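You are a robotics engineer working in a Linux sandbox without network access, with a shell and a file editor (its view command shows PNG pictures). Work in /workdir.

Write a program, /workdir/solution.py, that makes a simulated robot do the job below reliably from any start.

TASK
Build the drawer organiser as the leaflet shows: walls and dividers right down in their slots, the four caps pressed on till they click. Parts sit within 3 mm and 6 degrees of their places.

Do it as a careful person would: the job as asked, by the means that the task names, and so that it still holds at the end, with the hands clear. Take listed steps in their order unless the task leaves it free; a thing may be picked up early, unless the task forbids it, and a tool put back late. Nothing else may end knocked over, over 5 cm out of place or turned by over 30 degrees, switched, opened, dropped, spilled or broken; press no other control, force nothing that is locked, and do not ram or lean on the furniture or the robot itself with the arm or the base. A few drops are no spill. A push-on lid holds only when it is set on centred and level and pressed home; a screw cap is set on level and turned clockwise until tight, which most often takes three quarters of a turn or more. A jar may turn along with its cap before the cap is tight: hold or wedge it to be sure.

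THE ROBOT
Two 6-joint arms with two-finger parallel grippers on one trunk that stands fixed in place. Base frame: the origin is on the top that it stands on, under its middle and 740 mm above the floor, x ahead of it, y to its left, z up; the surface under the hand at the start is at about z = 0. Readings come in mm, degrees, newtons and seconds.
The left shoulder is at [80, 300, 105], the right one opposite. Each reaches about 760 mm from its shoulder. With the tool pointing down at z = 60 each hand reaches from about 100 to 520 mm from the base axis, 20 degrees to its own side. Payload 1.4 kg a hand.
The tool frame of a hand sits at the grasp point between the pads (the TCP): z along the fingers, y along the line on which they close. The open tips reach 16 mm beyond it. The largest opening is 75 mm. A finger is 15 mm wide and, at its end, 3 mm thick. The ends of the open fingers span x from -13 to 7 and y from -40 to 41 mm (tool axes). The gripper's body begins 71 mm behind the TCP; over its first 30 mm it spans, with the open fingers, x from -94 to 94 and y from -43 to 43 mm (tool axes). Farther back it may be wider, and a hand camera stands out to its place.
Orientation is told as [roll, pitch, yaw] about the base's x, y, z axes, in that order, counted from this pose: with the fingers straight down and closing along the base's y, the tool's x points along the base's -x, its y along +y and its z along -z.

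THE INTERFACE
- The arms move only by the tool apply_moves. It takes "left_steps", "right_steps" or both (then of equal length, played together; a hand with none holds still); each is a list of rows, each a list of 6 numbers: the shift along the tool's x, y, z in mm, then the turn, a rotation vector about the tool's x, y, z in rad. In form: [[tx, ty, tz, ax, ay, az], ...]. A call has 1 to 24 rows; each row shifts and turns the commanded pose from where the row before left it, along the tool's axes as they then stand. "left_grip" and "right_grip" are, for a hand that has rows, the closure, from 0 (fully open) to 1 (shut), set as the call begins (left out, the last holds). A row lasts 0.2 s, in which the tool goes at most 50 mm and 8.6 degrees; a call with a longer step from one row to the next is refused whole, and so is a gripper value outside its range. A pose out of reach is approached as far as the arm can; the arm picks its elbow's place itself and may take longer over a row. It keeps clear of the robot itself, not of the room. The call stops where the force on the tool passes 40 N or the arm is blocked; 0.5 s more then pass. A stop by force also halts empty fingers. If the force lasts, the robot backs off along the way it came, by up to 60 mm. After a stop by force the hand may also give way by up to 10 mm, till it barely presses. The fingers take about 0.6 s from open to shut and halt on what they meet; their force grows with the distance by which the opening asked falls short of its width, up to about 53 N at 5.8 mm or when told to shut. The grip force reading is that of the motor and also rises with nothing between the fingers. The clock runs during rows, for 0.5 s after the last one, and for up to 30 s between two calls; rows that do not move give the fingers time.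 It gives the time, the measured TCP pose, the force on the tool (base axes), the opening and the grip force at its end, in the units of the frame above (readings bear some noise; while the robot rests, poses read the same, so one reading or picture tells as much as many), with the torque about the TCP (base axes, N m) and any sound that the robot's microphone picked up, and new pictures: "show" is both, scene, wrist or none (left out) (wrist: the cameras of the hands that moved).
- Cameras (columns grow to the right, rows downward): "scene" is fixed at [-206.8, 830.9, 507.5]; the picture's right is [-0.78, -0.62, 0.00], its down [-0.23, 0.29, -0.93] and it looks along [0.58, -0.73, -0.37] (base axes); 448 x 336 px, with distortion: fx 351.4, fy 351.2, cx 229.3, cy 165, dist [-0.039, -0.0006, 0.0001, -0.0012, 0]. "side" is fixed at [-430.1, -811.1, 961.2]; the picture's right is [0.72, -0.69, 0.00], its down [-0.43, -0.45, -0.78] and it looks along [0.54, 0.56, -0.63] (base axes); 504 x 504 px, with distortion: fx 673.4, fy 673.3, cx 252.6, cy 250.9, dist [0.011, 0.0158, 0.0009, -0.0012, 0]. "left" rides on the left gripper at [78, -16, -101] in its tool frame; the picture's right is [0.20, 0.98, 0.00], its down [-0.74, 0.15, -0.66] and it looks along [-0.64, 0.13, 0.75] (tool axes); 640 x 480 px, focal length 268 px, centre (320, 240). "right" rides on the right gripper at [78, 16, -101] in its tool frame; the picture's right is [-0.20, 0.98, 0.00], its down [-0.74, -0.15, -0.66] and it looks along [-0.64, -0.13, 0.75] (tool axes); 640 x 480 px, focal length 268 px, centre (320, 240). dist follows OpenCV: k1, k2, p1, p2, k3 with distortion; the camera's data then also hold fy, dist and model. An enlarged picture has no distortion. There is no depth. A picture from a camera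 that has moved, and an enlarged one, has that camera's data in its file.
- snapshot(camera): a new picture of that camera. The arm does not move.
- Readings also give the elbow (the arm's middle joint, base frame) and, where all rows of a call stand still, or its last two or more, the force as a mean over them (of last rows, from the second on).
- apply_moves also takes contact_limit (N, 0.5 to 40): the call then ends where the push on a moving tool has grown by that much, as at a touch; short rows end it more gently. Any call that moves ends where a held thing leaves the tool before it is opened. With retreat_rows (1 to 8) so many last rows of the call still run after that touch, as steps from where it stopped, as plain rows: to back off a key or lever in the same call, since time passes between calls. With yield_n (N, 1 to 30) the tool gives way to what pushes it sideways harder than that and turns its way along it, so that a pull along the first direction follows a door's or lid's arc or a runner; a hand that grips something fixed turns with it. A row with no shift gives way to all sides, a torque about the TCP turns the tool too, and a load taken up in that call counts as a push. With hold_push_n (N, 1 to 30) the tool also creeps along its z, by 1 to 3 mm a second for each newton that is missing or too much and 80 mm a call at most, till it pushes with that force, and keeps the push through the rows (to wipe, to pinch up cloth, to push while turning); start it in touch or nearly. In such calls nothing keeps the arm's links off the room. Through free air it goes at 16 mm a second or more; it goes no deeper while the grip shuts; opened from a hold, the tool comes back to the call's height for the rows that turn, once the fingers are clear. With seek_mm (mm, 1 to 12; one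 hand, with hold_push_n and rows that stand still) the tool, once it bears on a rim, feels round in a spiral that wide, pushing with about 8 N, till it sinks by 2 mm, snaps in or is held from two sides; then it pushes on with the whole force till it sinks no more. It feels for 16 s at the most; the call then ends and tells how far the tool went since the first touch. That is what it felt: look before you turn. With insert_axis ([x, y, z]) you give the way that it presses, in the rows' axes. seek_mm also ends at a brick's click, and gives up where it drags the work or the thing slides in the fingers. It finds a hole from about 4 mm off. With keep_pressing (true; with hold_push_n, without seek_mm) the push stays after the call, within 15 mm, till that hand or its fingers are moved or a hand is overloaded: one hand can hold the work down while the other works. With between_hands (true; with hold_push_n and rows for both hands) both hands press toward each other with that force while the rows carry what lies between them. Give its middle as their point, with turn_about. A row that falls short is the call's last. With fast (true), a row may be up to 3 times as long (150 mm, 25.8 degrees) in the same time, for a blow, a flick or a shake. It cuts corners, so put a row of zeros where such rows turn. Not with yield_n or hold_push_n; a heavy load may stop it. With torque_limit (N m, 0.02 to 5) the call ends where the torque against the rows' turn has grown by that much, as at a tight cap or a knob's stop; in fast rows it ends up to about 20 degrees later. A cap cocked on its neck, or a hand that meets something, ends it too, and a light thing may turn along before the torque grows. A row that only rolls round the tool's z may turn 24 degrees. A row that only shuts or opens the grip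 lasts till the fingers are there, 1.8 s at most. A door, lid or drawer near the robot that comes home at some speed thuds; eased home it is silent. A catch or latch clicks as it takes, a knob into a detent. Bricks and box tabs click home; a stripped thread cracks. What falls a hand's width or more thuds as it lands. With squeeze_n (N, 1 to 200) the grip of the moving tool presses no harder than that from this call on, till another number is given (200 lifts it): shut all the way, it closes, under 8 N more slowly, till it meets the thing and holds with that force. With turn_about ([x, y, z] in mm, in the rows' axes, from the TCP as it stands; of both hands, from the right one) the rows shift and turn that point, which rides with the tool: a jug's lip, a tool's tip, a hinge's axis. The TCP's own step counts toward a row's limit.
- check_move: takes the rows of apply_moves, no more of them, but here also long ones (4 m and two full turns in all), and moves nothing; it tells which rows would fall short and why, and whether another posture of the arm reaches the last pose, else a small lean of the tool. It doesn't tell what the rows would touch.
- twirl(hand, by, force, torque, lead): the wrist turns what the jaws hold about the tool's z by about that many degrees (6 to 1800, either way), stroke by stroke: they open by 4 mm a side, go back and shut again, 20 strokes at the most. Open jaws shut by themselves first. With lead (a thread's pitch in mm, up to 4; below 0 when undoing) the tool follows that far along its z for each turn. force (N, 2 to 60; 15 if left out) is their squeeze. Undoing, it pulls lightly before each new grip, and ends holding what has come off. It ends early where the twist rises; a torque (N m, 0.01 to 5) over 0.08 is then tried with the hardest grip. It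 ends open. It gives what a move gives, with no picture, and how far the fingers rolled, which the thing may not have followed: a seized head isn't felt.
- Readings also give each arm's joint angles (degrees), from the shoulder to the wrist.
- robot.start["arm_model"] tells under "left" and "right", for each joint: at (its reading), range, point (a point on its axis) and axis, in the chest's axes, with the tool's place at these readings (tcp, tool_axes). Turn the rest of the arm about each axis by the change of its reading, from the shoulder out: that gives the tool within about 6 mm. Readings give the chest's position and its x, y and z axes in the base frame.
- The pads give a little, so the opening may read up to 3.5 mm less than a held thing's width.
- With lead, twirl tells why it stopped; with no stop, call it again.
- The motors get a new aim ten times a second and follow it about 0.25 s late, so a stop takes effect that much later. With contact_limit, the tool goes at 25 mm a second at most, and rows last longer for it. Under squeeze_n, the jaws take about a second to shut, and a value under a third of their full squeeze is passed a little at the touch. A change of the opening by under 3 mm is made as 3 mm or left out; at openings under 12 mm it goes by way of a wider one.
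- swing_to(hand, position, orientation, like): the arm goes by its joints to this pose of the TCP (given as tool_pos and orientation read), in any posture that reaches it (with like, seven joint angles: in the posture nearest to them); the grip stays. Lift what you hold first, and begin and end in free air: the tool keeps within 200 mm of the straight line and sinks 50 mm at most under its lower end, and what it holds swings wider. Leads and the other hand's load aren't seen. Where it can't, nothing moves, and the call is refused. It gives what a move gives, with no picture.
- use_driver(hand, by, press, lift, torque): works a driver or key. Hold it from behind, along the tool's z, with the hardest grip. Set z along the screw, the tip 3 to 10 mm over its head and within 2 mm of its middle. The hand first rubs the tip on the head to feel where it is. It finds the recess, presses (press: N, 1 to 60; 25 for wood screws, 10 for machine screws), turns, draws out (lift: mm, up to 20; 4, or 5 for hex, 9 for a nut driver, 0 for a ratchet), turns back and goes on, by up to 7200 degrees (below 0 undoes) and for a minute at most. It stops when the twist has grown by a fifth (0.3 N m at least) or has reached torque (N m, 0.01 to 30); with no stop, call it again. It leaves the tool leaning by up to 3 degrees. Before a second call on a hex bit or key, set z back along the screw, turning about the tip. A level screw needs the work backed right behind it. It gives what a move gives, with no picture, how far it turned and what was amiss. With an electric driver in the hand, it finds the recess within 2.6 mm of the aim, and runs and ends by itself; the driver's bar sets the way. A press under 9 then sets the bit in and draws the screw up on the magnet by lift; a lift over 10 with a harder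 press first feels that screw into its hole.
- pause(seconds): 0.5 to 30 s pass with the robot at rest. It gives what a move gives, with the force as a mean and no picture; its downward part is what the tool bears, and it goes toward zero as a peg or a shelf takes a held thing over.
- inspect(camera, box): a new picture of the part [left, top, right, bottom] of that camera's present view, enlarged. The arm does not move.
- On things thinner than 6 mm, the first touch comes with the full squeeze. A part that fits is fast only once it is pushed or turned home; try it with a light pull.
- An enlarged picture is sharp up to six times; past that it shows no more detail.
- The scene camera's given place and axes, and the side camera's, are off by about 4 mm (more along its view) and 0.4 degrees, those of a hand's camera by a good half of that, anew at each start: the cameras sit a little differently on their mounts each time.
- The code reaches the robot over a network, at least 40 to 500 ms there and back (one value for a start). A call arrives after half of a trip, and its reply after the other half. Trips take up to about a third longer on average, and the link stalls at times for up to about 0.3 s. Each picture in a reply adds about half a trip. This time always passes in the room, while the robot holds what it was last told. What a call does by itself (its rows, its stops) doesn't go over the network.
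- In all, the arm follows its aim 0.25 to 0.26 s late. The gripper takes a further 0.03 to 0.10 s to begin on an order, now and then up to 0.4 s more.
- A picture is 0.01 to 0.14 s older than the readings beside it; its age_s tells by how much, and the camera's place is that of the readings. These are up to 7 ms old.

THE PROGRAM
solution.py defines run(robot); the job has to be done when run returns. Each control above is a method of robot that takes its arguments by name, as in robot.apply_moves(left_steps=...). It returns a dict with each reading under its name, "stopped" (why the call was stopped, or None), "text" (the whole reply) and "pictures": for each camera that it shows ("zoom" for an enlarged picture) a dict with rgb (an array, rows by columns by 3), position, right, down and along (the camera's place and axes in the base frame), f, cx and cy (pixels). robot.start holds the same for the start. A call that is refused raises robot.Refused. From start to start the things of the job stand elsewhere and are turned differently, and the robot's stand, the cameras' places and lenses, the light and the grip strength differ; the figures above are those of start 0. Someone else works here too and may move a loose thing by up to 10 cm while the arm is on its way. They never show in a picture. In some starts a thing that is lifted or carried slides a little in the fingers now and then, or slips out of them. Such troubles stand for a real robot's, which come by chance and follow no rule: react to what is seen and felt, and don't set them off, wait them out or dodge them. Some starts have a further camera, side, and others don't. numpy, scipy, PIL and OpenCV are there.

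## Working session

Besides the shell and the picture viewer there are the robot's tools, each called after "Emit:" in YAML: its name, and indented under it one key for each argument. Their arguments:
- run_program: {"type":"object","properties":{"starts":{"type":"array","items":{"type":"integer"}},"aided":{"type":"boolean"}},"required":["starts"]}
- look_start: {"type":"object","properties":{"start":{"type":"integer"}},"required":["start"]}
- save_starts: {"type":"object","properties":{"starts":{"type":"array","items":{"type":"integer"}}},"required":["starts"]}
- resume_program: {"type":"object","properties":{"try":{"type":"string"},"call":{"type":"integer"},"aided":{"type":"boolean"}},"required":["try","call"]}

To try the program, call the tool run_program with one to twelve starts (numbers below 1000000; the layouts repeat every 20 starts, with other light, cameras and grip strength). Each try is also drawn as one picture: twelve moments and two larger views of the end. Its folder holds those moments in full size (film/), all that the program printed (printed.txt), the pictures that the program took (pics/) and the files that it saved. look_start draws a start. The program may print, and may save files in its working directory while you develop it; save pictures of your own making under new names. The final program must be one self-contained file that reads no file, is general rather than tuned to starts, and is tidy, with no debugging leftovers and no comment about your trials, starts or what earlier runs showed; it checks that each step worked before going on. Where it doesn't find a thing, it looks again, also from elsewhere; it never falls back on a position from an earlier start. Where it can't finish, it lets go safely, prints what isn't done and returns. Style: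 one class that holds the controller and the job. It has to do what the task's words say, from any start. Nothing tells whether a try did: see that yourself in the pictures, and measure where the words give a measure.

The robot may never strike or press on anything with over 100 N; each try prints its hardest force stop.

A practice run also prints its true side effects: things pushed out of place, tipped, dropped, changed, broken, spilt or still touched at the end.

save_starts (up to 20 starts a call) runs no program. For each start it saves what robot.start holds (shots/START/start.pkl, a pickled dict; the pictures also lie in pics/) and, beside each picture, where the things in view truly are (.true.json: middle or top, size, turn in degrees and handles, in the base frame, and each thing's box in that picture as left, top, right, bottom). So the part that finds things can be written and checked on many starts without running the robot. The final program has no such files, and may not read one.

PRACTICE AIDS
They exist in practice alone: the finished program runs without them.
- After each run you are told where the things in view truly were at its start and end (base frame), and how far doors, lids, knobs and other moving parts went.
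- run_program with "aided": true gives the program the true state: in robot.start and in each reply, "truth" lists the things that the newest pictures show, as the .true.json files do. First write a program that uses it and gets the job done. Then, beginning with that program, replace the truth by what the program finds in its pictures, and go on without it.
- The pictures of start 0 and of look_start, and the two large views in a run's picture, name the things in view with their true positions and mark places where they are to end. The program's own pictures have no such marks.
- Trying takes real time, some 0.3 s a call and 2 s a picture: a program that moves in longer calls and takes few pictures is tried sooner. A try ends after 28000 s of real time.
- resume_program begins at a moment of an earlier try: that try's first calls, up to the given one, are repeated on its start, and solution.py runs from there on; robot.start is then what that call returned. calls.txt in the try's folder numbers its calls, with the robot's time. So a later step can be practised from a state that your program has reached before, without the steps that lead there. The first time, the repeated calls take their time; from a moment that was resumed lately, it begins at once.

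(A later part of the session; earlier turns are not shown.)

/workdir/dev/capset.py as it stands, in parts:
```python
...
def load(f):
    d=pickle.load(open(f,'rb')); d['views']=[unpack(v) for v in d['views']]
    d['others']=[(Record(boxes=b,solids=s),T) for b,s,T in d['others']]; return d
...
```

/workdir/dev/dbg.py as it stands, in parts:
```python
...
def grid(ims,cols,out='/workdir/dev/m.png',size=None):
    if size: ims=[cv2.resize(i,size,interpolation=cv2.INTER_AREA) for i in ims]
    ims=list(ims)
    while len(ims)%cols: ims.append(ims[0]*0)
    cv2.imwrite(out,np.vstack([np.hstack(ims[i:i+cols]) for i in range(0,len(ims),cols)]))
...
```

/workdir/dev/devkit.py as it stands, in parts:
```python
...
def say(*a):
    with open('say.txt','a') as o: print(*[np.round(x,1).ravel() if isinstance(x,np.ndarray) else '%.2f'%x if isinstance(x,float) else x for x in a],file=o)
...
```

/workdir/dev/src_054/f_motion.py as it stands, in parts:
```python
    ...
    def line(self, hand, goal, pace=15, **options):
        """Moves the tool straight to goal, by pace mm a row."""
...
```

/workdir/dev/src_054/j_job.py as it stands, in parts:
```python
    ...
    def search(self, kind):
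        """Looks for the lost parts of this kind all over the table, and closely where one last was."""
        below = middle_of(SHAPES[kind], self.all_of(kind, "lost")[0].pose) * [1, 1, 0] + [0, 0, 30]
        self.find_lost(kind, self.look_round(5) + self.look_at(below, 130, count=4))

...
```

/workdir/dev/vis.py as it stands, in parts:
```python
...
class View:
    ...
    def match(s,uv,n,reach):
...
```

```bash
cd /workdir/dev; sed -n '324,423p' ../runs/055_start410/say.txt | grep -vE "^(calibrate|witness)" | sed 's/  */ /g; s/\[ /[/g' | cut -c1-135; echo ...; sed -n '424,775p' ../runs/055_start410/say.txt | grep -vE "^(calibrate|witness|lower|over|grip|width|way up|seat (long|short|cross))" | grep -vE "^plate" | sed 's/  */ /g; s/\[ /[/g' | cut -c1-110
```

```text
PLAN 855 long wall held [296. 206. 7.] -> [0. 88.] right put 1.35 t25 cpu66 mb427
plate right 1 [0.5 -1. 0.1]
hold 1 0.72 0.72 89 mv 2.18 [-0.3 0.2 -0.4 -0.5 0.2 0.3]
over [-0.2 2.7 60.8 -0.2 2.4 60.3]
in 864 [-1.9 0.8 49.2 -1.9 0.2 46.5]
over [1.6 1.6 58.4 1.6 2.8 59.5]
in 868 [0.7 -1.3 46.9 0.7 -1.9 46. ]
lower 868 [0.7 -1.3 46.9 0.7 -1.9 46. ] 0
lower 869 [-0.5 -1. 40.6 -0.5 -1.5 38.9] 0
lower 870 [-1.3 -1.8 39.5 -1.3 -2.3 37.3] 0
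lower 871 [-1.4 -1.6 37.8 -1.4 -2.2 36.5] 1
plate left 1 [-1.4 -0.1 -0.3]
plate right 0 [0.4 0.1 0.1]
hold 2 0.12 0.77 281 mv 23.78 SLID [8.6 -0.3 -4.8 1. 10.5 -0.1]
FAILED 884
PLAN 884 long wall held [296. 206. 7.] -> [0. 88.] right hand over 17.57 t26 cpu68 mb427
hold 1 0.80 0.87 77 mv 1.11 [-0.1 0. -0.1 -0.1 0.1 -0. ]
sight long wall left q 0.82 213 [0. -0.2 0.7 0.4 -0.3 -0.1]
grip miss [0.3 -0.5 0.5]
width 54.00
PLAN 905 long wall held [445. -64. 109.] -> [0. 88.] left hand over 9.88 t27 cpu69 mb427
hold 1 0.92 0.92 147 mv 0.56 [0. -0.1 0.3 0.1 0.1 -0.1]
sight long wall right q 0.88 244 [0.2 -0.2 -0.2 0.4 0. 0.3]
grip miss [-0.4 0.1 -0.2]
width 5.30
PLAN 925 long wall held [429. 40. 129.] -> [0. 88.] right put 0.94 t28 cpu69 mb427
plate right 1 [0.3 0.6 0.5]
hold 1 0.86 0.84 82 mv 0.52 [0.4 0.3 0.3 0. -0.2 0.2]
over [-0.5 -2.7 59.6 -0.5 -2.3 58.6]
in 933 [-3. 1.9 43.8 -3. -1. 41.6]
lower 933 [-3. 1.9 43.8 -3. -1. 41.6] 0
lower 934 [-1.7 0.7 36.7 -1.7 -0.9 35.4] 0
over [-1.2 0.5 33.3 -1.2 -0.1 31.9]
in 941 [0.9 0.5 14.2 0.9 0. 14.5]
lower 941 [0.9 0.5 14.2 0.9 0. 14.5] 0
lower 942 [-0.6 0.3 5.1 -0.6 -0. 5. ] 0
lower 943 [-2.2 -0.3 2.1 -2.3 -0.3 -0. ] 0
plate left 1 [0.1 -0.2 -0.2]
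plate right 0 [-0.4 -0. -0. ]
seat long wall 0.88 0.88 355 [-0.1 0.3]
seat long wall 0.78 0.75 416 [-0.2 -0. ]
seat short wall 0.69 0.64 194 [-0.2 0.2]
seat short wall 0.92 0.93 129 [0.4 0.1]
seat post 0.70 0.66 53 [0.]
seat post 0.69 0.69 141 [0.]
seat post 0.59 0.67 291 [-0.2]
seat post 0.78 0.79 227 [0.6]
checkpoint longider 958 t29 cpu71 mb427
PLAN 958 long divider loose [341. 202. 8.] -> [0. 0.] right put 2.55 t29 cpu71 mb427
sight long divider right q 0.81 201 [2.1 2.9 -0.5 -0.1 0.5 -0. ]
grip miss [-0.1 0.3 1. ]
width 5.30
PLAN 970 long divider held [343. 205. 7.] -> [0. 0.] right put 1.27 t30 cpu71 mb427
plate right 1 [1.8 1. 0.2]
hold 1 0.83 0.83 83 mv 0.73 [0.2 -0.1 -0.3 -0.3 -0.1 0.5]
over [-0.1 -1. 58.1 -0.1 -0.7 59.3]
in 981 [2.4 1.3 43.1 2.4 -0.4 45.9]
lower 981 [2.4 1.3 43.1 2.4 -0.4 45.9] 0
lower 982 [2.8 -1.2 31.5 2.8 -1. 33.4] 0
over [0.6 -0.8 30.1 0.6 -0.4 30.8]
in 989 [-3.9 -0.4 25.7 -4. -0.5 21.1]
over [-0.5 -0.7 33.4 -0.5 -0.3 31.8]
in 996 [1.9 1.1 17.2 1.9 -0.8 17.8]
lower 996 [1.9 1.1 17.2 1.9 -0.8 17.8] 0
lower 997 [1.8 0.5 4.9 1.8 -0.1 6.9] 0
lower 998 [-0.1 0.6 -1.5 -0.1 -0.5 -1.3] 0
plate left 1 [-1.4 -0.7 -0.3]
plate right 0 [0.3 0.3 0.1]
seat long wall 0.87 0.85 398 [-0.3 -0.1]
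seat long wall 0.78 0.82 454 [0.2 0.1]
seat long divider 0.84 0.84 395 [-0.2 -0.2]
seat short wall 0.49 0.62 164 [-2.1 -0.4]
seat short wall 0.92 0.87 122 [0.1 -0.2]
seat post 0.91 0.90 180 [0.]
seat post 0.63 0.50 136 [-0.5]
seat post 0.53 0.69 313 [8.1]
seat post 0.78 0.77 101 [0.3]
plate left 1 [1.9 -0.4 0.2]
plate right 0 [-0.3 -0.3 0.2]
seat post 0.41 0.86 302 [9.2]
HIGH post
tip right 13.13 2.47
plate right 1 [-0.5 0.2 0.1]
push right 8 [-0.8 -0.2 -3.6] [2.7 0.4 7.3]
push right 15 [-1.4 -0.3 -4.9] [-2.3 -0.6 11.1]
checkpoint crosider 1041 t32 cpu75 mb427
...
PLAN 1041 cross divider loose [319. -410. 9.] -> [-70.2 0. ] right put 2.05 t32 cpu75 mb427
sight cross divider right q 0.80 133 [0.8 0.3 -0.1 0.3 0.2 0. ]
PLAN 1055 cross divider held [320. -409. 9.] -> [-70.2 0. ] right put 1.29 t32 cpu75 mb427
hold 1 0.80 0.82 74 mv 6.87 [0. 0.4 0.1 0.1 -0. 0.3]
in 1062 [0.1 -0.6 45.2 0.1 -0.9 45.3]
in 1066 [-1.6 0.1 27.9 -1.6 0. 26. ]
in 1073 [-0.8 -0.1 25.9 -0.8 0.1 22.8]
in 1080 [-3.5 -0.3 26.5 -3.5 0.6 26.2]
hold 2 0.88 0.88 225 mv 0.05 [0.7 -0. -1.3 -0. -0.1 0.2]
in 1098 [-0.5 -0.7 45.1 -0.5 -1.1 45.3]
in 1105 [0.4 -0.2 16.5 0.4 -0.7 16.8]
seat post 0.83 0.83 271 [0.3]
seat post 0.70 0.68 242 [0.]
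seat post 0.56 0.74 282 [8.8]
seat post 0.81 0.83 153 [-0.]
seat post 0.50 0.79 315 [9.3]
HIGH post
tip right 13.15 2.46
push right 8 [-3.1 -1.4 -2.8] [-2.4 -0.7 6.7]
push right 15 [-3.5 -1.8 -4.1] [-1.3 0. 12.5]
PLAN 1147 cross divider loose [319. -458. 9.] -> [-16. 0.] right put 1.72 t35 cpu79 mb427
sight cross divider right q 0.83 129 [-0.2 0. -0.1 0.1 0. 0.1]
PLAN 1154 cross divider held [319. -458. 9.] -> [-16. 0.] right put 1.04 t35 cpu79 mb427
hold 1 0.89 0.88 75 mv 1.36 [-0.1 0.4 0.1 -0.1 -0. -0. ]
in 1166 [-0.5 1.1 43.8 -0.5 1. 43.4]
in 1172 [0.5 -0.2 26.4 0.5 -0.3 26.9]
in 1178 [1.4 0.1 25.4 1.4 0.2 26.5]
in 1183 [-0.2 -0.6 25.4 -0.2 -0.8 26.5]
NO ROUTE 1187 left [55. -25.2 105.4 69.8 -0.1 -0.1] [-74.3 9. 116.5 1.6 25.3 -45.3] [197.1 20. 348.6 101.8 106
hold 2 0.84 0.84 256 mv 0.04 [-0.5 -0. -0.4 0.2 -0.2 -0.1]
in 1197 [0.2 0.7 43.6 0.2 0.9 43. ]
in 1200 [-0.4 -0.3 23.8 -0.4 -0.2 23.3]
in 1205 [-0.5 1.2 15.8 -0.5 1.7 15.9]
seat post 0.82 0.82 292 [0.1]
seat post 0.70 0.66 140 [0.2]
seat post 0.56 0.65 247 [-0.6]
seat post 0.81 0.85 154 [-0.1]
PLAN 1224 cross divider loose [319. -506. 10.] -> [45.8 0. ] right put 1.61 t38 cpu85 mb427
sight cross divider right q 0.79 130 [-0.1 -0.5 -0.1 0.2 0. -0.1]
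PLAN 1235 cross divider held [318. -506. 10.] -> [45.8 0. ] right put 0.91 t38 cpu85 mb427
hold 1 0.86 0.84 76 mv 1.98 [-0.2 0.4 0.1 -0.1 -0. -0.1]
in 1244 [0.5 -0.2 43.3 0.5 0.1 43.5]
in 1249 [0.1 -0.3 26.8 0.1 -1.2 27. ]
in 1255 [1.3 -0. 27.1 1.3 -0.5 27.3]
in 1258 [-1. 0.1 15.7 -1. 0.2 16.3]
seat post 0.88 0.86 149 [0.1]
seat post 0.74 0.75 132 [0.]
seat post 0.49 0.70 275 [8.1]
seat post 0.81 0.80 147 [0.3]
seat post 0.18 0.91 298 [8.7]
HIGH post
tip right 12.99 2.24
push right 8 [-2.8 -0.4 -2. ] [-0.7 -0.1 8.3]
push right 15 [-3.1 -1. -3.4] [-4.3 -1.6 11.4]
checkpoint capcap 1300 t40 cpu88 mb427
PLAN 1300 cap loose [470. 169. 19.] -> [-123. -88.] left put 4.61 t40 cpu91 mb427
sight cap left q 0.96 52 [1.5 1.1 -1. 1.5 0. 1. ]
PLAN 1312 cap held [471. 170. 18.] -> [-123. -88.] left put 2.07 t40 cpu91 mb427
hold 2 0.63 0.68 91 mv 0.25 [-0.8 0. 0.6 0.2 -0.5 -0. ]
in 1328 [-0.2 -0.7 1.9]
tip right 14.71 1.13
[1344] heard: snap
push right 18 [-1.8 0.5 -4.2] [1.8 1.1 17.8]
PLAN 1346 cap loose [526. 269. 10.] -> [-123. 88.] left hand over 15.92 t41 cpu100 mb427
sight cap left q 0.85 48 [-1.7 -0.4 0.4 0.7 -1.6 0.1]
PLAN 1358 cap held [524. 269. 10.] -> [-123. 88.] left hand over 12.68 t41 cpu102 mb427
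hold 1 0.41 0.84 40 mv 5.79 SLID [-3.4 -0. 4.4 -0.5 -0.6 -0.1]
hold 2 0.50 0.78 85 mv 3.55 SLID [1.6 -0.4 -2.3 0.9 0.5 -0.4]
sight cap right q 0.78 82 [0. 0.1 0.3 -1. 0.4 0.4]
PLAN 1381 cap held [407. -5. 226.] -> [-123. 88.] right put 1.52 t42 cpu104 mb427
hold 2 0.47 0.86 51 mv 2.50 SLID [0.9 0.5 -2.9 0.7 -0.4 0.2]
in 1397 [1.4 -11.4 17.2]
in 1404 [2.2 -11.6 17.3]
hold 2 0.80 0.82 89 mv 0.04 [-0.4 -0.1 0.3 -0.3 -0.4 -0. ]
in 1425 [1.2 -11.1 17.5]
in 1432 [0.7 -11.7 16.6]
hold 2 0.74 0.75 77 mv 0.08 [-0.1 -0. 0.1 -0. -0.2 0.1]
in 1453 [1.4 -11.1 16.8]
in 1460 [1.4 -11.5 16.6]
FAILED 1462
PLAN 1462 cap held [407. -5. 226.] -> [-123. 88.] right put 5.20 t45 cpu106 mb427
hold 2 0.72 0.71 98 mv 0.03 [0. 0. -0. -0.3 0.3 -0.2]
in 1481 [1.3 -14. 16. ]
in 1488 [-0.5 -12.6 15.7]
hold 2 0.82 0.83 48 mv 0.02 [-0.1 -0.1 0.1 -0.2 -0. 0. ]
in 1505 [0.6 -7.8 9.2]
in 1512 [1.1 0.9 0.1]
tip right 12.92 1.79
push right 18 [-8. -9.3 -48. ] [1.9 1. 2.4]
push right 27 [-11.4 -12. -52.6] [1.6 1.3 6.1]
[1529] STOP stopped in row 1 (right hand): the force on the tool passed its limit at 40 N (the readings are fr
seat post 0.64 0.62 35 [0.]
seat post 0.23 0.27 174 [-0.1]
seat post 0.08 0.32 99 [-16.3]
seat post 0.74 0.74 96 [0.2]
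seat cap 0.17 0.87 8 [-22.2]
seat cap 0.12 0.15 84 [-0.3]
HIGH long wall
tip right 13.58 2.15
push right 8 [1.8 -2.6 -8.2] [-0.5 0.4 2.4]
push right 15 [1.9 -2.5 -10.2] [-1.3 -1.5 9.1]
UNSEATED short wall
NO PLATE left
NO PLATE right
NO PLATE left
NO PLATE right
seat post 0.18 0.27 174 [0.1]
UNSEATED post
NO PLATE left
NO PLATE right
NO PLATE left
NO PLATE right
seat post 0.25 0.31 158 [0.4]
examine cap [471.6 -178.3 37.3] q 0.17 mg 30.45 col 0.56 tilt 75.44
examine cap [479.1 -182.2 19.7] q 0.72 mg 44.69 col 0.72 tilt 44.65
MEND CAP loose 1 62.96
```

```bash
cd /workdir/dev; cat src/f_motion.py
```

```text
    # -----------------------------------------------------------------------------------------
    # Moving

    def send(self, hand, commands=(), still=0, opening=None, **options):
        """Plays commanded poses, then some still rows; returns whether all of it ran."""
        arm = self.arms[hand]
        path = [arm.command]
        for goal in commands:
            start, step = path[-1], untwist(inverse(path[-1]) @ goal)
            count = int(max(norm(step[:3]) / 45, norm(step[3:]) / .14)) + 1
            path.extend(start @ twist(np.outer(np.arange(1, count + 1) / count, step)))
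        path = np.array(path + path[-1:] * still)
        rows = untwist(inverse(path[:-1]) @ path[1:])
        if opening is not None:
            options[hand + "_grip"] = float(np.clip(1 - opening / 75, 0, 1))
        for first in range(0, len(rows), 24):
            reply = self.robot.apply_moves(**{hand + "_steps": rows[first:first + 24].tolist()}, **options)
            self.take_readings(reply)
            short = "out of reach" in reply["text"]
            arm.setbacks += [self.tool(hand)] * short
            if short or reply["stopped"]:
                arm.command = tool_reading(reply, hand)
                return False
        arm.command = path[-1]
        return True

    def take_readings(self, reply):
        self.reply = reply  # dev
        self.snaps += "snap" in reply["text"]
        for hand, arm in self.arms.items():
            self.note_joints(hand, solve_joints(hand, tool_reading(reply, hand)))
            arm.opening = reply[hand + "_grip_width"]

    def send_joints(self, hand, joints, **options):
        return self.send(hand, links(hand, np.clip(joints, JOINT_LOW, JOINT_HIGH))[-1], **options)

    def allowed(self, hand, joints):
        """Whether the robot, which keeps clear of itself, would follow this path of joint angles."""
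        marks = joints[::-max(2, len(joints) // 24 + 1)][::-1]
        path = np.vstack([[self.arms[hand].command], links(hand, marks)[-1]])
        rows = untwist(inverse(path[:-1]) @ path[1:]).tolist()
        try:
            return "fall short" not in self.robot.check_move(**{hand + "_steps": rows})["text"]
        except self.robot.Refused:
            return False

    def line(self, hand, goal, pace=15, **options):
        """Moves the tool straight to goal, by pace mm a row."""
        start = self.tool(hand)
        step = untwist(inverse(start) @ goal)
        count = int(max(norm(step[:3]), 200 * norm(step[3:])) / pace) + 1
        tools = start @ twist(np.outer(np.arange(1, count + 1) / count, step))
        joints = self.joints_for(hand, tools)
        joints += FRICTION * np.tanh((joints - self.arms[hand].joints) / .3)
        reached = np.cumprod(self.leeway(hand, tools) > min(0, self.leeway(hand, start)) - 3) > 0
        return reached[0] and self.send_joints(hand, joints[reached], **options) and reached[-1]

    def miss(self, hand, goal, points):
        """How far points, given in the tool's frame, are from where the pose goal puts them."""
        return carry(self.tool(hand), points) - carry(goal, points)

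    def settle(self, hand, goal, points, sideways=.5, upright=1.5, tries=5):
        """Works against the joints' friction until the points are near enough to their aims."""
        arm = self.arms[hand]
        for _ in range(tries):
            miss = self.miss(hand, goal, points)
            if norm(miss[:, :2]).max() < sideways and np.abs(miss[:, 2]).max() < upright:
                return True
            aim = self.joints_for(hand, goal)
            lead = np.clip(solve_joints(hand, arm.command) - arm.joints, -.8, .8)
            way = np.sign(aim - arm.joints) * (np.abs(aim - arm.joints) > .12)
            lead += way * np.maximum(0, FRICTION / 2 - way * lead)
            if not self.send_joints(hand, [aim + lead]):
                break
        return False

    def room(self, *without, bottom=True, built=False):
        """Everything on the table but these parts; if built, with the organiser at its full size."""
        organiser = [(SITE if built else self.assembly, self.bottom())] if bottom else []
        loose = [(part.shape, part.pose) for part in self.parts
                 if part.state == "loose" and not any(part is other for other in without)]
        return make_room([*organiser, (ROBOT, EYE), *self.racks, *self.fixtures, *loose])

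    def bulk(self, hand, opening):
        """Spheres round the hand and what it holds."""
        spheres, part = hand_spheres(hand, opening), self.arms[hand].part
        if part:
            points = carry(part.hold, part.shape.points[::2])
            spheres = np.vstack([spheres, np.c_[points, np.ones(len(points))]])
        return spheres

    def body(self, hand, bare=False):
        """Spheres round this arm's links and hand as they stand and, unless bare, what it holds."""
        frames = self.frames(hand)
        corners = np.array([frame[:3, 3] for frame in frames[1:5]])
        bones = np.linspace(corners[:-1], corners[1:], 7).reshape(-1, 3)
        spheres = (hand_spheres if bare else self.bulk)(hand, self.arms[hand].opening)
        return np.vstack([np.c_[bones, np.full(len(bones), 42)],
                          np.c_[carry(frames[-1], spheres[:, :3]), spheres[:, 3]]])

    def ways(self, hand, goal):
        """Paths of joint angles to goal, the plainest first: they leave and arrive from above or
        along the fingers, go back by the way that the arm came, or make random detours."""
        arm, raised, back = self.arms[hand], np.outer((0, 7, 15, 26), -np.eye(6)[1]), shift(z=(-50, -110))
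        starts, goals = (np.vstack([end + raised, solve_joints(hand, links(hand, end)[-1] @ back)])
                         for end in (arm.joints, goal))
        plans = [[starts[a], goals[b]] for a, b in sorted(product(range(6), repeat=2), key=sum)]
        plans += [[*arm.way_back, end] for end in goals]
        for scatter in self.random.uniform(1, 3, 150):
            a, b = (self.random.choice(ends[1:]) + self.random.normal(size=6) * [2, 3, 5, 5, 3, 3] * scatter
                    for ends in (starts, goals))
            between = (a + b) / 2 + self.random.normal(size=6) * [12, 8, 12, 12, 12, 25] + raised[1]
            plans.append([a, between, b])
        for plan in plans:
            path = [arm.joints]
            for corner in (*np.clip(plan, JOINT_LOW, JOINT_HIGH), goal):
                step = corner - path[-1]
                count = int(np.abs(step * [1.6, 1.6, 1.3, 1, 1, .7]).max() / 1.5) + 1
                path.extend(path[-1] + np.outer(np.arange(1, count + 1) / count, step))
            yield np.array(path[1:])

    def route(self, hand, goal, opening):
        """A path to goal that keeps clear of everything known and that the robot allows, or None."""
        start, room, other = self.arms[hand].joints, self.room(), self.body(OTHER[hand])
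        spheres = self.bulk(hand, max(opening, self.arms[hand].opening))
        errors, foot = self.joint_errors(hand, goal), self.foot(hand)
        wrist = np.array([(0, 0, z, 45) for z in (0, 40, 80)])
        forearm = np.array([(0, 0, z, 42) for z in np.linspace(0, FOREARM, 7)])

        def gaps(joints):
            frames = links(hand, joints + errors)
            tools = foot @ frames[-1]
            return tools, np.c_[
                (carry(tools, spheres[:, :3])[..., 2] - spheres[:, 3]).min(1),
                np.minimum(clearance(room, tools, spheres, enough=20),
                           clearance(room, foot @ frames[4], wrist, enough=20)),
                np.minimum(sphere_gaps(other, tools, spheres), sphere_gaps(other, foot @ frames[2], forearm)),
                unfolded(hand, frames[-1])]

        def free(path, floor):
            """Near its ends, a path may be as tight as they are."""
            tools, gap = gaps(path)
            away = norm(tools[:, None, :3, 3] - ends[:, :3, 3]) + 2 * angle_between(tools[:, None], ends)
            tight = end_gaps - 1.5 + np.maximum(away - 60, 0)[..., None] * [.4, .2, .2, .2]
            return (gap >= np.minimum([floor, 16, 16, 10], tight.min(1))).all()

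        ends, end_gaps = gaps(np.array([start, goal]))
        paths = (path for floor in (CLUTTER + 18, 0) for path in self.ways(hand, goal)
                 if free(path[::6], floor) and free(path, floor))
        path = next((path for path in islice(paths, 60) if self.allowed(hand, path)), None)
        if path is None: say("NO ROUTE", self.robot.n, hand, start, goal, end_gaps)  # dev
        return path

    def travel(self, hand, goal, opening=None):
        """Goes to these joint angles by a free path; the other arm makes way if it is empty."""
        arm, other = self.arms[hand], OTHER[hand]
        if np.abs(goal - REST * MIRROR[hand]).max() > 1 and not self.arms[other].part:
            if not self.rest(other) and self.rest(hand):
                self.rest(other)
        leeway = self.leeway(hand, self.tool(hand, goal))
        path = self.route(hand, goal, opening or arm.opening) if leeway > -1 else None
        if path is None:
            arm.setbacks.append(self.tool(hand, goal))
            return False
        arm.way_back, marks = path[:len(path) // 2:-8], [0]
        for index in range(len(path)):
            ramp = min(len(marks), 1 + (len(path) - index) // 3, 5)
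            if index - marks[-1] >= ramp or index == len(path) - 1:
                marks.append(index)
        # Fingers that still reach round something don't move until they are away from it.
        late = opening is not None and any(
            clearance(self.room(), self.tool(hand)[None], hand_spheres(hand, width))[0] < 6
            for width in (opening, arm.opening))
        if not self.send_joints(hand, path[marks[1:]], still=1, opening=None if late else opening):
            return False
        if late:
            self.send(hand, still=3, opening=opening)
        # Clear of their stops, what the joints miss by beyond friction is an error in the reckoned command.
        if leeway > 4:
            arm.command = links(hand, arm.joints - .85 * np.clip(arm.joints - goal, -.7, .7))[-1]
        return True

    def rest(self, hand):
        """Takes the arm out of the way; returns whether it is."""
        goal = REST * MIRROR[hand]
        return np.abs(self.arms[hand].joints - goal).max() < 3 or self.travel(hand, goal)

    def press(self, hand, stages, point, **options):
        """Goes through stages of (pose, force, rows), leaning on the soft joints so as to push
        down with each force at point, which is given in the tool's frame."""
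        path = [solve_joints(hand, self.arms[hand].command)]
        for goal, force, rows in stages:
            aim = self.joints_for(hand, goal)
            aim += FRICTION * np.tanh((aim - self.arms[hand].joints) / .3)
            levers = jacobian(self.frames(hand, aim), carry(goal, point[None])[0])[:3] / RAD / 1000
            step = aim + levers[2] * -force / STIFFNESS - path[-1]
            path.extend(path[-1] + np.outer(np.arange(1, rows + 1) / rows, step))
        return self.send_joints(hand, path[1:], **options)
```

```bash
cd /workdir/dev
cat > wl.py <<'EOF'
import re,glob,numpy as np,pickle,collections
np.set_printoptions(precision=1,suppress=True,linewidth=190)
arr=lambda l:np.array(re.search(r'\[(.*?)\]',l).group(1).split(),float)
rows=[]
for d in sorted(glob.glob('/workdir/runs/0[45]*')):
    if d[14:17]<'046': continue
    try: L=open(d+'/say.txt').read().split('\n')
    except: continue
    cur=None
    for i,l in enumerate(L):
        m=re.match(r'PLAN (\d+) (.*?) (loose|held) .*-> (\[.*?\]) (\w+) (put|set down|hand over)',l)
        if m: cur=m if m.group(3)=='held' and m.group(6)=='put' and m.group(2) not in('post','cap') else None
        if cur and l.startswith('over') and arr(l)[2]>45 and L[i+1].startswith('in '):
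            j=i+2; seq=[]
            while L[j].startswith(('lower','in ')) or L[j].startswith('over') and arr(L[j])[2]<45: seq.append(L[j]); j+=1
            last=arr(seq[-1]) if seq else None
            out='no' if not seq else 'home' if max(last[2],last[5])<3.6 else 'stuck%d'%(last[2]//10*10)
            slid=next((x for x in L[j:j+10] if x.startswith(('hold','PLAN','over'))),'')
            rows.append((d[14:],cur.group(2),cur.group(5),int(L[i+1].split()[1]),arr(l),arr(L[i+1]),out,slid if 'SLID' in slid else ''))
pickle.dump(rows,open('wl.pkl','wb'))
for k in ('long wall','short wall','long divider','cross divider'):
    R=[r for r in rows if r[1]==k]; print(k,len(R),collections.Counter(r[6] for r in R))
    print('   in z (home):',np.percentile([max(r[5][[2,5]]) for r in R if r[6]=='home'],[0,10,50,90,97,100]))
for r in rows:
    if 'wall' in r[1] and r[6].startswith('stuck'): print(*r[:4],r[5],r[6],re.sub(' +',' ',r[7])[7:])
EOF
python3 wl.py; grep -cE "HIGH|UNSEATED" ../runs/0[45]*/say.txt | grep -v ":0"
```

```text
long wall 143 Counter({'home': 100, 'no': 38, 'stuck0': 2, 'stuck30': 2, 'stuck20': 1})
   in z (home): [41.3 42.2 44.2 45.3 45.7 47.1]
short wall 210 Counter({'no': 105, 'home': 100, 'stuck20': 4, 'stuck0': 1})
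   in z (home): [39.6 42.4 44.2 45.7 46.2 47.9]
long divider 73 Counter({'home': 50, 'stuck20': 10, 'no': 7, 'stuck30': 3, 'stuck10': 2, 'stuck0': 1})
   in z (home): [41.8 42.4 44.6 45.9 47.5 47.7]
cross divider 166 Counter({'home': 150, 'stuck20': 9, 'no': 5, 'stuck0': 1, 'stuck30': 1})
   in z (home): [39.  42.2 44.5 46.1 46.6 47. ]
047_start251 long wall left 631 [ 0.4  0.6 42.2  0.4 -0.5 43.5] stuck0 0.34 0.84 261 mv 5.45 SLID [ 0.6 0.2 6. -0.3 0.1 0.3]
047_start267 short wall right 526 [ 3.2 -0.4 46.   3.2 -0.6 45.8] stuck20 0.61 0.83 231 mv 3.51 SLID [ 2.8 0.2 -2.6 0.3 0.2 -0. ]
051_start316 long wall left 514 [ 1.3 -1.6 42.2  1.3 -1.4 44.2] stuck20 
053_start386 long wall right 824 [ 0.7 -1.  42.6  0.7  0.3 43.7] stuck0 
055_start406 short wall right 560 [-0.2 -0.1 44.5 -0.2 -0.3 44.1] stuck20 
055_start406 short wall right 599 [ 0.6  0.8 47.9  0.6  0.5 47.2] stuck20 
055_start408 short wall left 516 [-0.7 -0.1 42.4 -0.7  0.3 41.1] stuck0 0.44 0.90 140 mv 4.80 SLID [ 2.3 -0.2 -0.5 0.2 2.2 -0.3]
055_start408 long wall right 656 [ 2.2 -0.  48.2  2.2 -0.9 47.5] stuck30 0.18 0.84 246 mv 19.18 SLID [ 6.4 -0. -5. 0.6 8.1 0.1]
055_start410 long wall right 868 [ 0.7 -1.3 46.9  0.7 -1.9 46. ] stuck30 0.12 0.77 281 mv 23.78 SLID [ 8.6 -0.3 -4.8 1. 10.5 -0.1]
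055_start419 short wall right 802 [ 1.4 -1.8 48.1  1.4 -2.  48.3] stuck20 0.70 0.83 188 mv 2.06 SLID [ 0. 0.1 -2.1 0.2 -0.7 -0.1]
../runs/055_start410/say.txt:10
```

```bash
cd /workdir/dev; cat > wl2.py <<'EOF'
import pickle,numpy as np,collections
import matplotlib; matplotlib.use('Agg'); import matplotlib.pyplot as P
rows=pickle.load(open('wl.pkl','rb'))
f,A=P.subplots(2,4,figsize=(18,9))
for a,k in zip(A,('short wall','long wall')):
    R=[r for r in rows if r[1]==k]; o=np.array([r[4] for r in R]); n=np.array([r[5] for r in R]); ok=np.array([r[6]=='home' for r in R]); c=['g' if r[6]=='home' else 'r' if r[6]=='no' else 'b' for r in R]
    side=-np.sign(o[:,1]+o[:,4]); z=np.maximum(n[:,2],n[:,5])
    a[0].scatter(n[:,0],z,c=c,s=12); a[0].set_title(k+' in x vs z')
    a[1].scatter(side*(n[:,1]+n[:,4])/2,z,c=c,s=12); a[1].set_title('in y (ahead +) vs z')
    a[2].scatter(o[:,0],side*(o[:,1]+o[:,4])/2,c=c,s=12); a[2].set_title('over x vs over y')
    a[3].scatter(o[:,0],n[:,0],c=c,s=12); a[3].set_title('over x vs in x')
    for x in a: x.grid()
    cnt=collections.Counter(r[0] for r in R if r[6]!='home'); print(k,cnt.most_common(12))
P.tight_layout(); P.savefig('m.png',dpi=90)
EOF
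python3 wl2.py; grep -n "LEAN\|^DITHER\|^FRICTION\|^STIFFNESS" src/*.py | head
```

```text
src/a_geometry.py:93:STIFFNESS = np.array([80, 80, 80, 10, 10, 10]) * RAD  # N m per degree
src/a_geometry.py:94:FRICTION = .2  # degrees by which a joint trails its command
src/d_grasps.py:191:LEAN = 10
src/d_grasps.py:192:DITHER = np.array([(0, 0), (1.3, 0), (-1.3, 0), (0, 0), (0, 1.3), (0, -1.3),
src/i_insert.py:22:            side = max((1, -1), key=lambda side: self.leeway(hand, at(side, LEAN, 0, 0)))
src/i_insert.py:23:            over = at(side, LEAN, -2.5, 4)
src/i_insert.py:24:            stages = [(at(side, LEAN, -2.5, -5), 0, 4), (at(side, LEAN, 3, -6), 0, 4),Traceback (most recent call last):
  File "/workdir/dev/wl2.py", line 2, in <module>
    import matplotlib; matplotlib.use('Agg'); import matplotlib.pyplot as P
    ^^^^^^^^^^^^^^^^^
ModuleNotFoundError: No module named 'matplotlib'
```

View /workdir/dev/m.png

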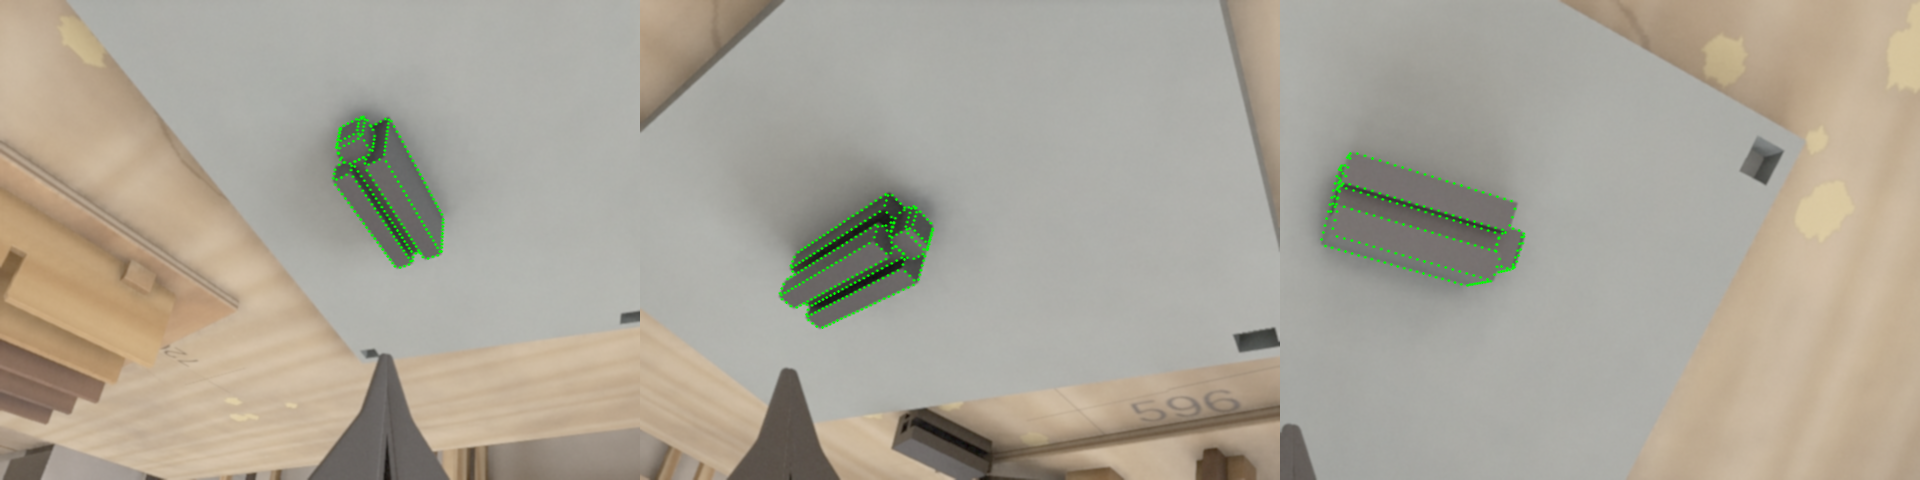

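```bash
cd /workdir/dev; cat > sc.py <<'EOF'
import numpy as np, cv2
def scatter(x,y,c,title,W=450,H=400):
    im=np.full((H,W,3),255,np.uint8); x0,x1,y0,y1=np.floor(min(x)),np.ceil(max(x)),np.floor(min(y)),np.ceil(max(y))
    u=lambda a:int(30+(a-x0)/(x1-x0)*(W-40)); v=lambda b:int(H-25-(b-y0)/(y1-y0)*(H-50))
    for a in np.arange(x0,x1+1,max(1,(x1-x0)//10)): cv2.line(im,(u(a),v(y0)),(u(a),v(y1)),(220,)*3); cv2.putText(im,'%d'%a,(u(a)-6,H-8),0,.38,0)
    for b in np.arange(y0,y1+1,max(1,(y1-y0)//10)): cv2.line(im,(u(x0),v(b)),(u(x1),v(b)),(220,)*3); cv2.putText(im,'%d'%b,(2,v(b)+4),0,.38,0)
    for a,b,k in zip(x,y,c): cv2.circle(im,(u(a),v(b)),3,{'g':(0,160,0),'r':(0,0,230),'b':(230,0,0)}[k],-1,cv2.LINE_AA)
    cv2.putText(im,title,(30,15),0,.5,0); return im
EOF
cat > wl2.py <<'EOF'
import pickle,collections
from sc import *
rows=pickle.load(open('wl.pkl','rb')); out=[]
for k in ('short wall','long wall'):
    R=[r for r in rows if r[1]==k]; o=np.array([r[4] for r in R]); n=np.array([r[5] for r in R]); c=['g' if r[6]=='home' else 'r' if r[6]=='no' else 'b' for r in R]
    side=-np.sign(o[:,1]+o[:,4]); z=np.maximum(n[:,2],n[:,5])
    out.append(np.hstack([scatter(n[:,0],z,c,k+' in x vs z'),scatter(side*(n[:,1]+n[:,4])/2,z,c,'in y (ahead +) vs z'),scatter(o[:,0],side*(o[:,1]+o[:,4])/2,c,'over x vs over y'),scatter(o[:,0],n[:,0],c,'over x vs in x')]))
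    cnt=collections.Counter(r[0] for r in R if r[6]!='home'); print(k,cnt.most_common(12))
cv2.imwrite('m.png',np.vstack(out))
EOF
python3 wl2.py
```

```text
short wall [('055_start410', 14), ('047_start267', 11), ('055_start406', 7), ('047_start253', 6), ('053_start385', 6), ('053_start386', 6), ('046_start246', 5), ('046_start250', 5), ('047_start259', 5), ('053_start388', 5), ('046_start241', 3), ('046_start252', 3)]
long wall [('047_start254', 4), ('053_start384', 4), ('055_start408', 4), ('047_start253', 3), ('047_start258', 3), ('053_start387', 3), ('055_start406', 3), ('046_start246', 2), ('047_start257', 2), ('051_start290', 2), ('053_start382', 2), ('055_start399', 2)]
```

View /workdir/dev/m.png

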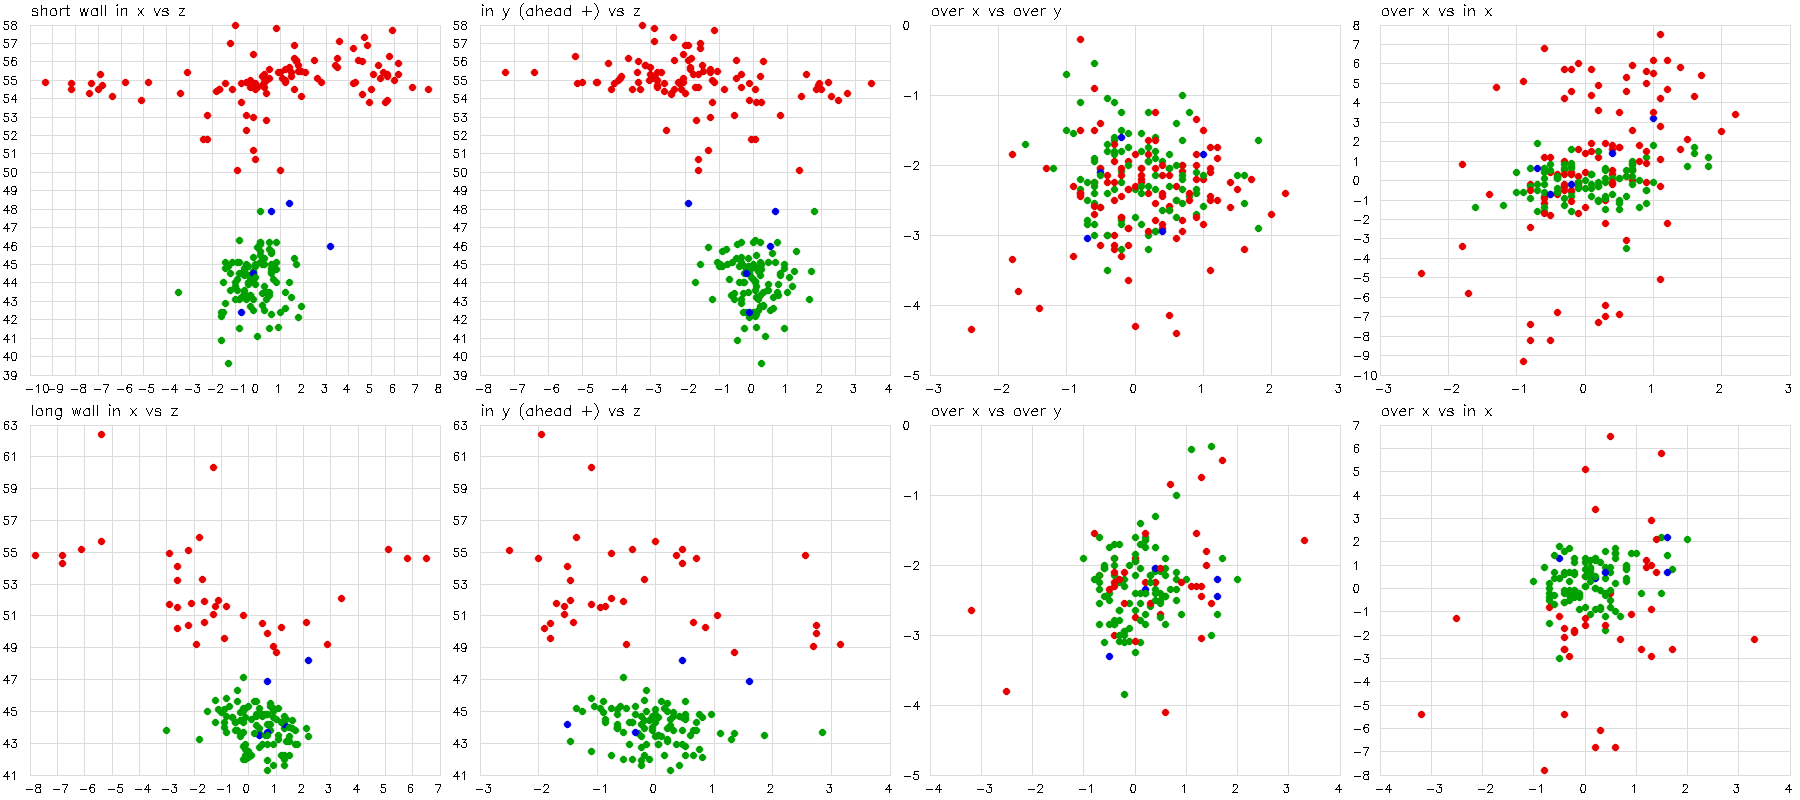

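```bash
cd /workdir/dev; cat src/h_plan.py | head -75; sed -n 185,195p src/d_grasps.py; cat mkres.sh res.py
```

```text
    # -----------------------------------------------------------------------------------------
    # Planning the grips

    def leeway(self, hand, tools):
        """By how many degrees the joints keep within their ranges at these tool poses, both as they
        read and as they stand: an arm reaches out by as much as its offsets draw the tool in."""
        arm, tools = self.arms[hand], inverse(self.foot(hand)) @ tools
        offsets = self.state[arm.slots][OFFSET]
        read, true = links(hand, [arm.home, arm.home + offsets])[-1][:, :3, 3]
        joints = np.array([solve_joints(hand, T @ tools) for T in (EYE, shift(*read - true))]) - offsets
        return np.minimum(np.minimum(joints - JOINT_LOW, JOINT_HIGH - joints).min((0, -1)),
                          unfolded(hand, tools) / 3)

    def dread(self, hand, tools):
        """What these tool poses cost for being like those that the hand failed to get to."""
        return sum(2 * np.exp(-(norm(tools[:, :3, 3] - T[:3, 3]) / 90) ** 2
                              - (angle_between(tools, T) / 25) ** 2) for T in self.arms[hand].setbacks[-20:])

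    def effort(self, hand, kind, poses, grasps, room, rise, care=1.0):
        """What each grasp costs with the part in each pose, from which it is to rise that far.
        Grasps without room to come, grip and go cost infinitely much."""
        tools = (poses[:, None] @ grasps).reshape(-1, 4, 4)
        width = np.tile(widths(kind, grasps), len(poses))
        index = np.flatnonzero(tools[:, 2, 2] < .1)
        tools, width = tools[index], width[index]
        leeway, gap = np.full((2, len(index)), 40.0)
        for step in (EYE, shift(z=rise), pose(position=STAND_OFF * way_out(tools))):
            keep = leeway > 6 * care
            leeway[keep] = np.minimum(leeway[keep], self.leeway(hand, (step @ tools)[keep]))
        for size, (back, spare) in product(np.unique(width), ((0, 0), (0, 10), (10, 10), (22, 10), (38, 10))):
            keep = (leeway > 6 * care) & (gap > 1.8 * care) & (width == size)
            away = pose(position=back * way_out(tools[keep])) @ tools[keep]
            spheres = hand_spheres(hand, size + spare)
            gap[keep] = np.minimum(gap[keep], clearance(room, away, spheres, enough=12))
        tilt = np.degrees(np.arccos(np.clip(-tools[:, 2, 2], -1, 1)))
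        cost = np.full(len(poses) * len(grasps), np.inf)
        cost[index] = (np.where((leeway > 6 * care) & (gap > 1.8 * care), self.dread(hand, tools), np.inf)
                       + (tilt / 45) ** 2 + 6 / np.maximum(leeway, 1) + 3 / np.maximum(gap, .5))
        return cost.reshape(len(poses), len(grasps))

    def seat_effort(self, hand, kind, place, grasps, room, care=1.0):
        """The same for putting the part in, each way round that it fits."""
        seats = self.bottom() @ place @ ALIKE[kind] @ shift(z=4 * (kind == "cap"))
        return 1.5 * self.effort(hand, kind, seats, grasps, room, MOUTHS[kind][0] + 14, care)

    def resting_poses(self, kind, room, count=70):
        """Poses in which the part can stand free on the table or on the bare bottom."""
        draw = self.random.uniform
        poses = np.vstack([shift(draw(170, 560, 600), draw(-330, 330, 600)),
                           self.bottom() @ shift(draw(-95, 95, 60), draw(-60, 60, 60), 12)])
        poses = self.random.permutation(poses @ turn("z", draw(-180, 180, len(poses))))
        ends = FEET[kind][:, 0]
        space = np.array([(x, 0, 28, 25) for x in np.linspace(ends[0], ends[-1], 7)])
        return poses[clearance(room, poses, space, False) > 2][:count] @ shift(z=-FEET[kind][0, 2])

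    def plan(self, part, place, care=1.0):
        """The cheapest way to get a part to its place: a hand, its grasp, and that hand's next move."""
        kind, room, grasps = part.kind, self.room(part), GRASPS[part.kind]
        holder = [hand for hand, arm in self.arms.items() if arm.part is part]
        if holder:
            starts, care = [(holder[0], inverse(part.hold)[None], np.zeros(1))], .3
        else:
            starts = []
            for hand in SIDE:
                cost = self.effort(hand, kind, part.pose[None], grasps.poses, room, STAND_OFF, care)[0]
                cost += grasps.cost + self.random.uniform(0, 2, len(cost)) * part.failures
                if np.isfinite(cost).any():
                    starts.append((hand, grasps.poses[np.isfinite(cost)], cost[np.isfinite(cost)]))
        plans = [Record(cost=np.inf, move=None)]

        def offer(move, hand, holds, costs, goals):
            goal, hold = np.unravel_index(costs.argmin(), costs.shape)
            plans.append(Record(cost=costs[goal, hold], move=move, hand=hand, grasp=holds[hold],
                                goal=goals[goal]))
STAND_OFF = 38
SET_DOWN, HANDOVER, DETOUR = 4, 7, 25

# How many moves in a row may pass without a part going in, and how many there may be in all.
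PATIENCE, MOST_MOVES = 24, 250

LEAN = 10
DITHER = np.array([(0, 0), (1.3, 0), (-1.3, 0), (0, 0), (0, 1.3), (0, -1.3),
                   (0, 0), (-1.6, 1), (1.6, -1), (0, 0), (-1.6, -1), (1.6, 1)])
#!/bin/bash
# mkres.sh RUNDIR CKNAME : build a resuming program, print the call number
cd /workdir/dev; echo "CK='/workdir/runs/$1/ck_$2.pkl'" > ck.py; ./build.sh ck.py ${3:-res.py}; grep "checkpoint $2" ../runs/$1/say.txt
def run(robot):
    b=resume(robot,CK)
    try: b.run()
    finally: verdict(b)
```

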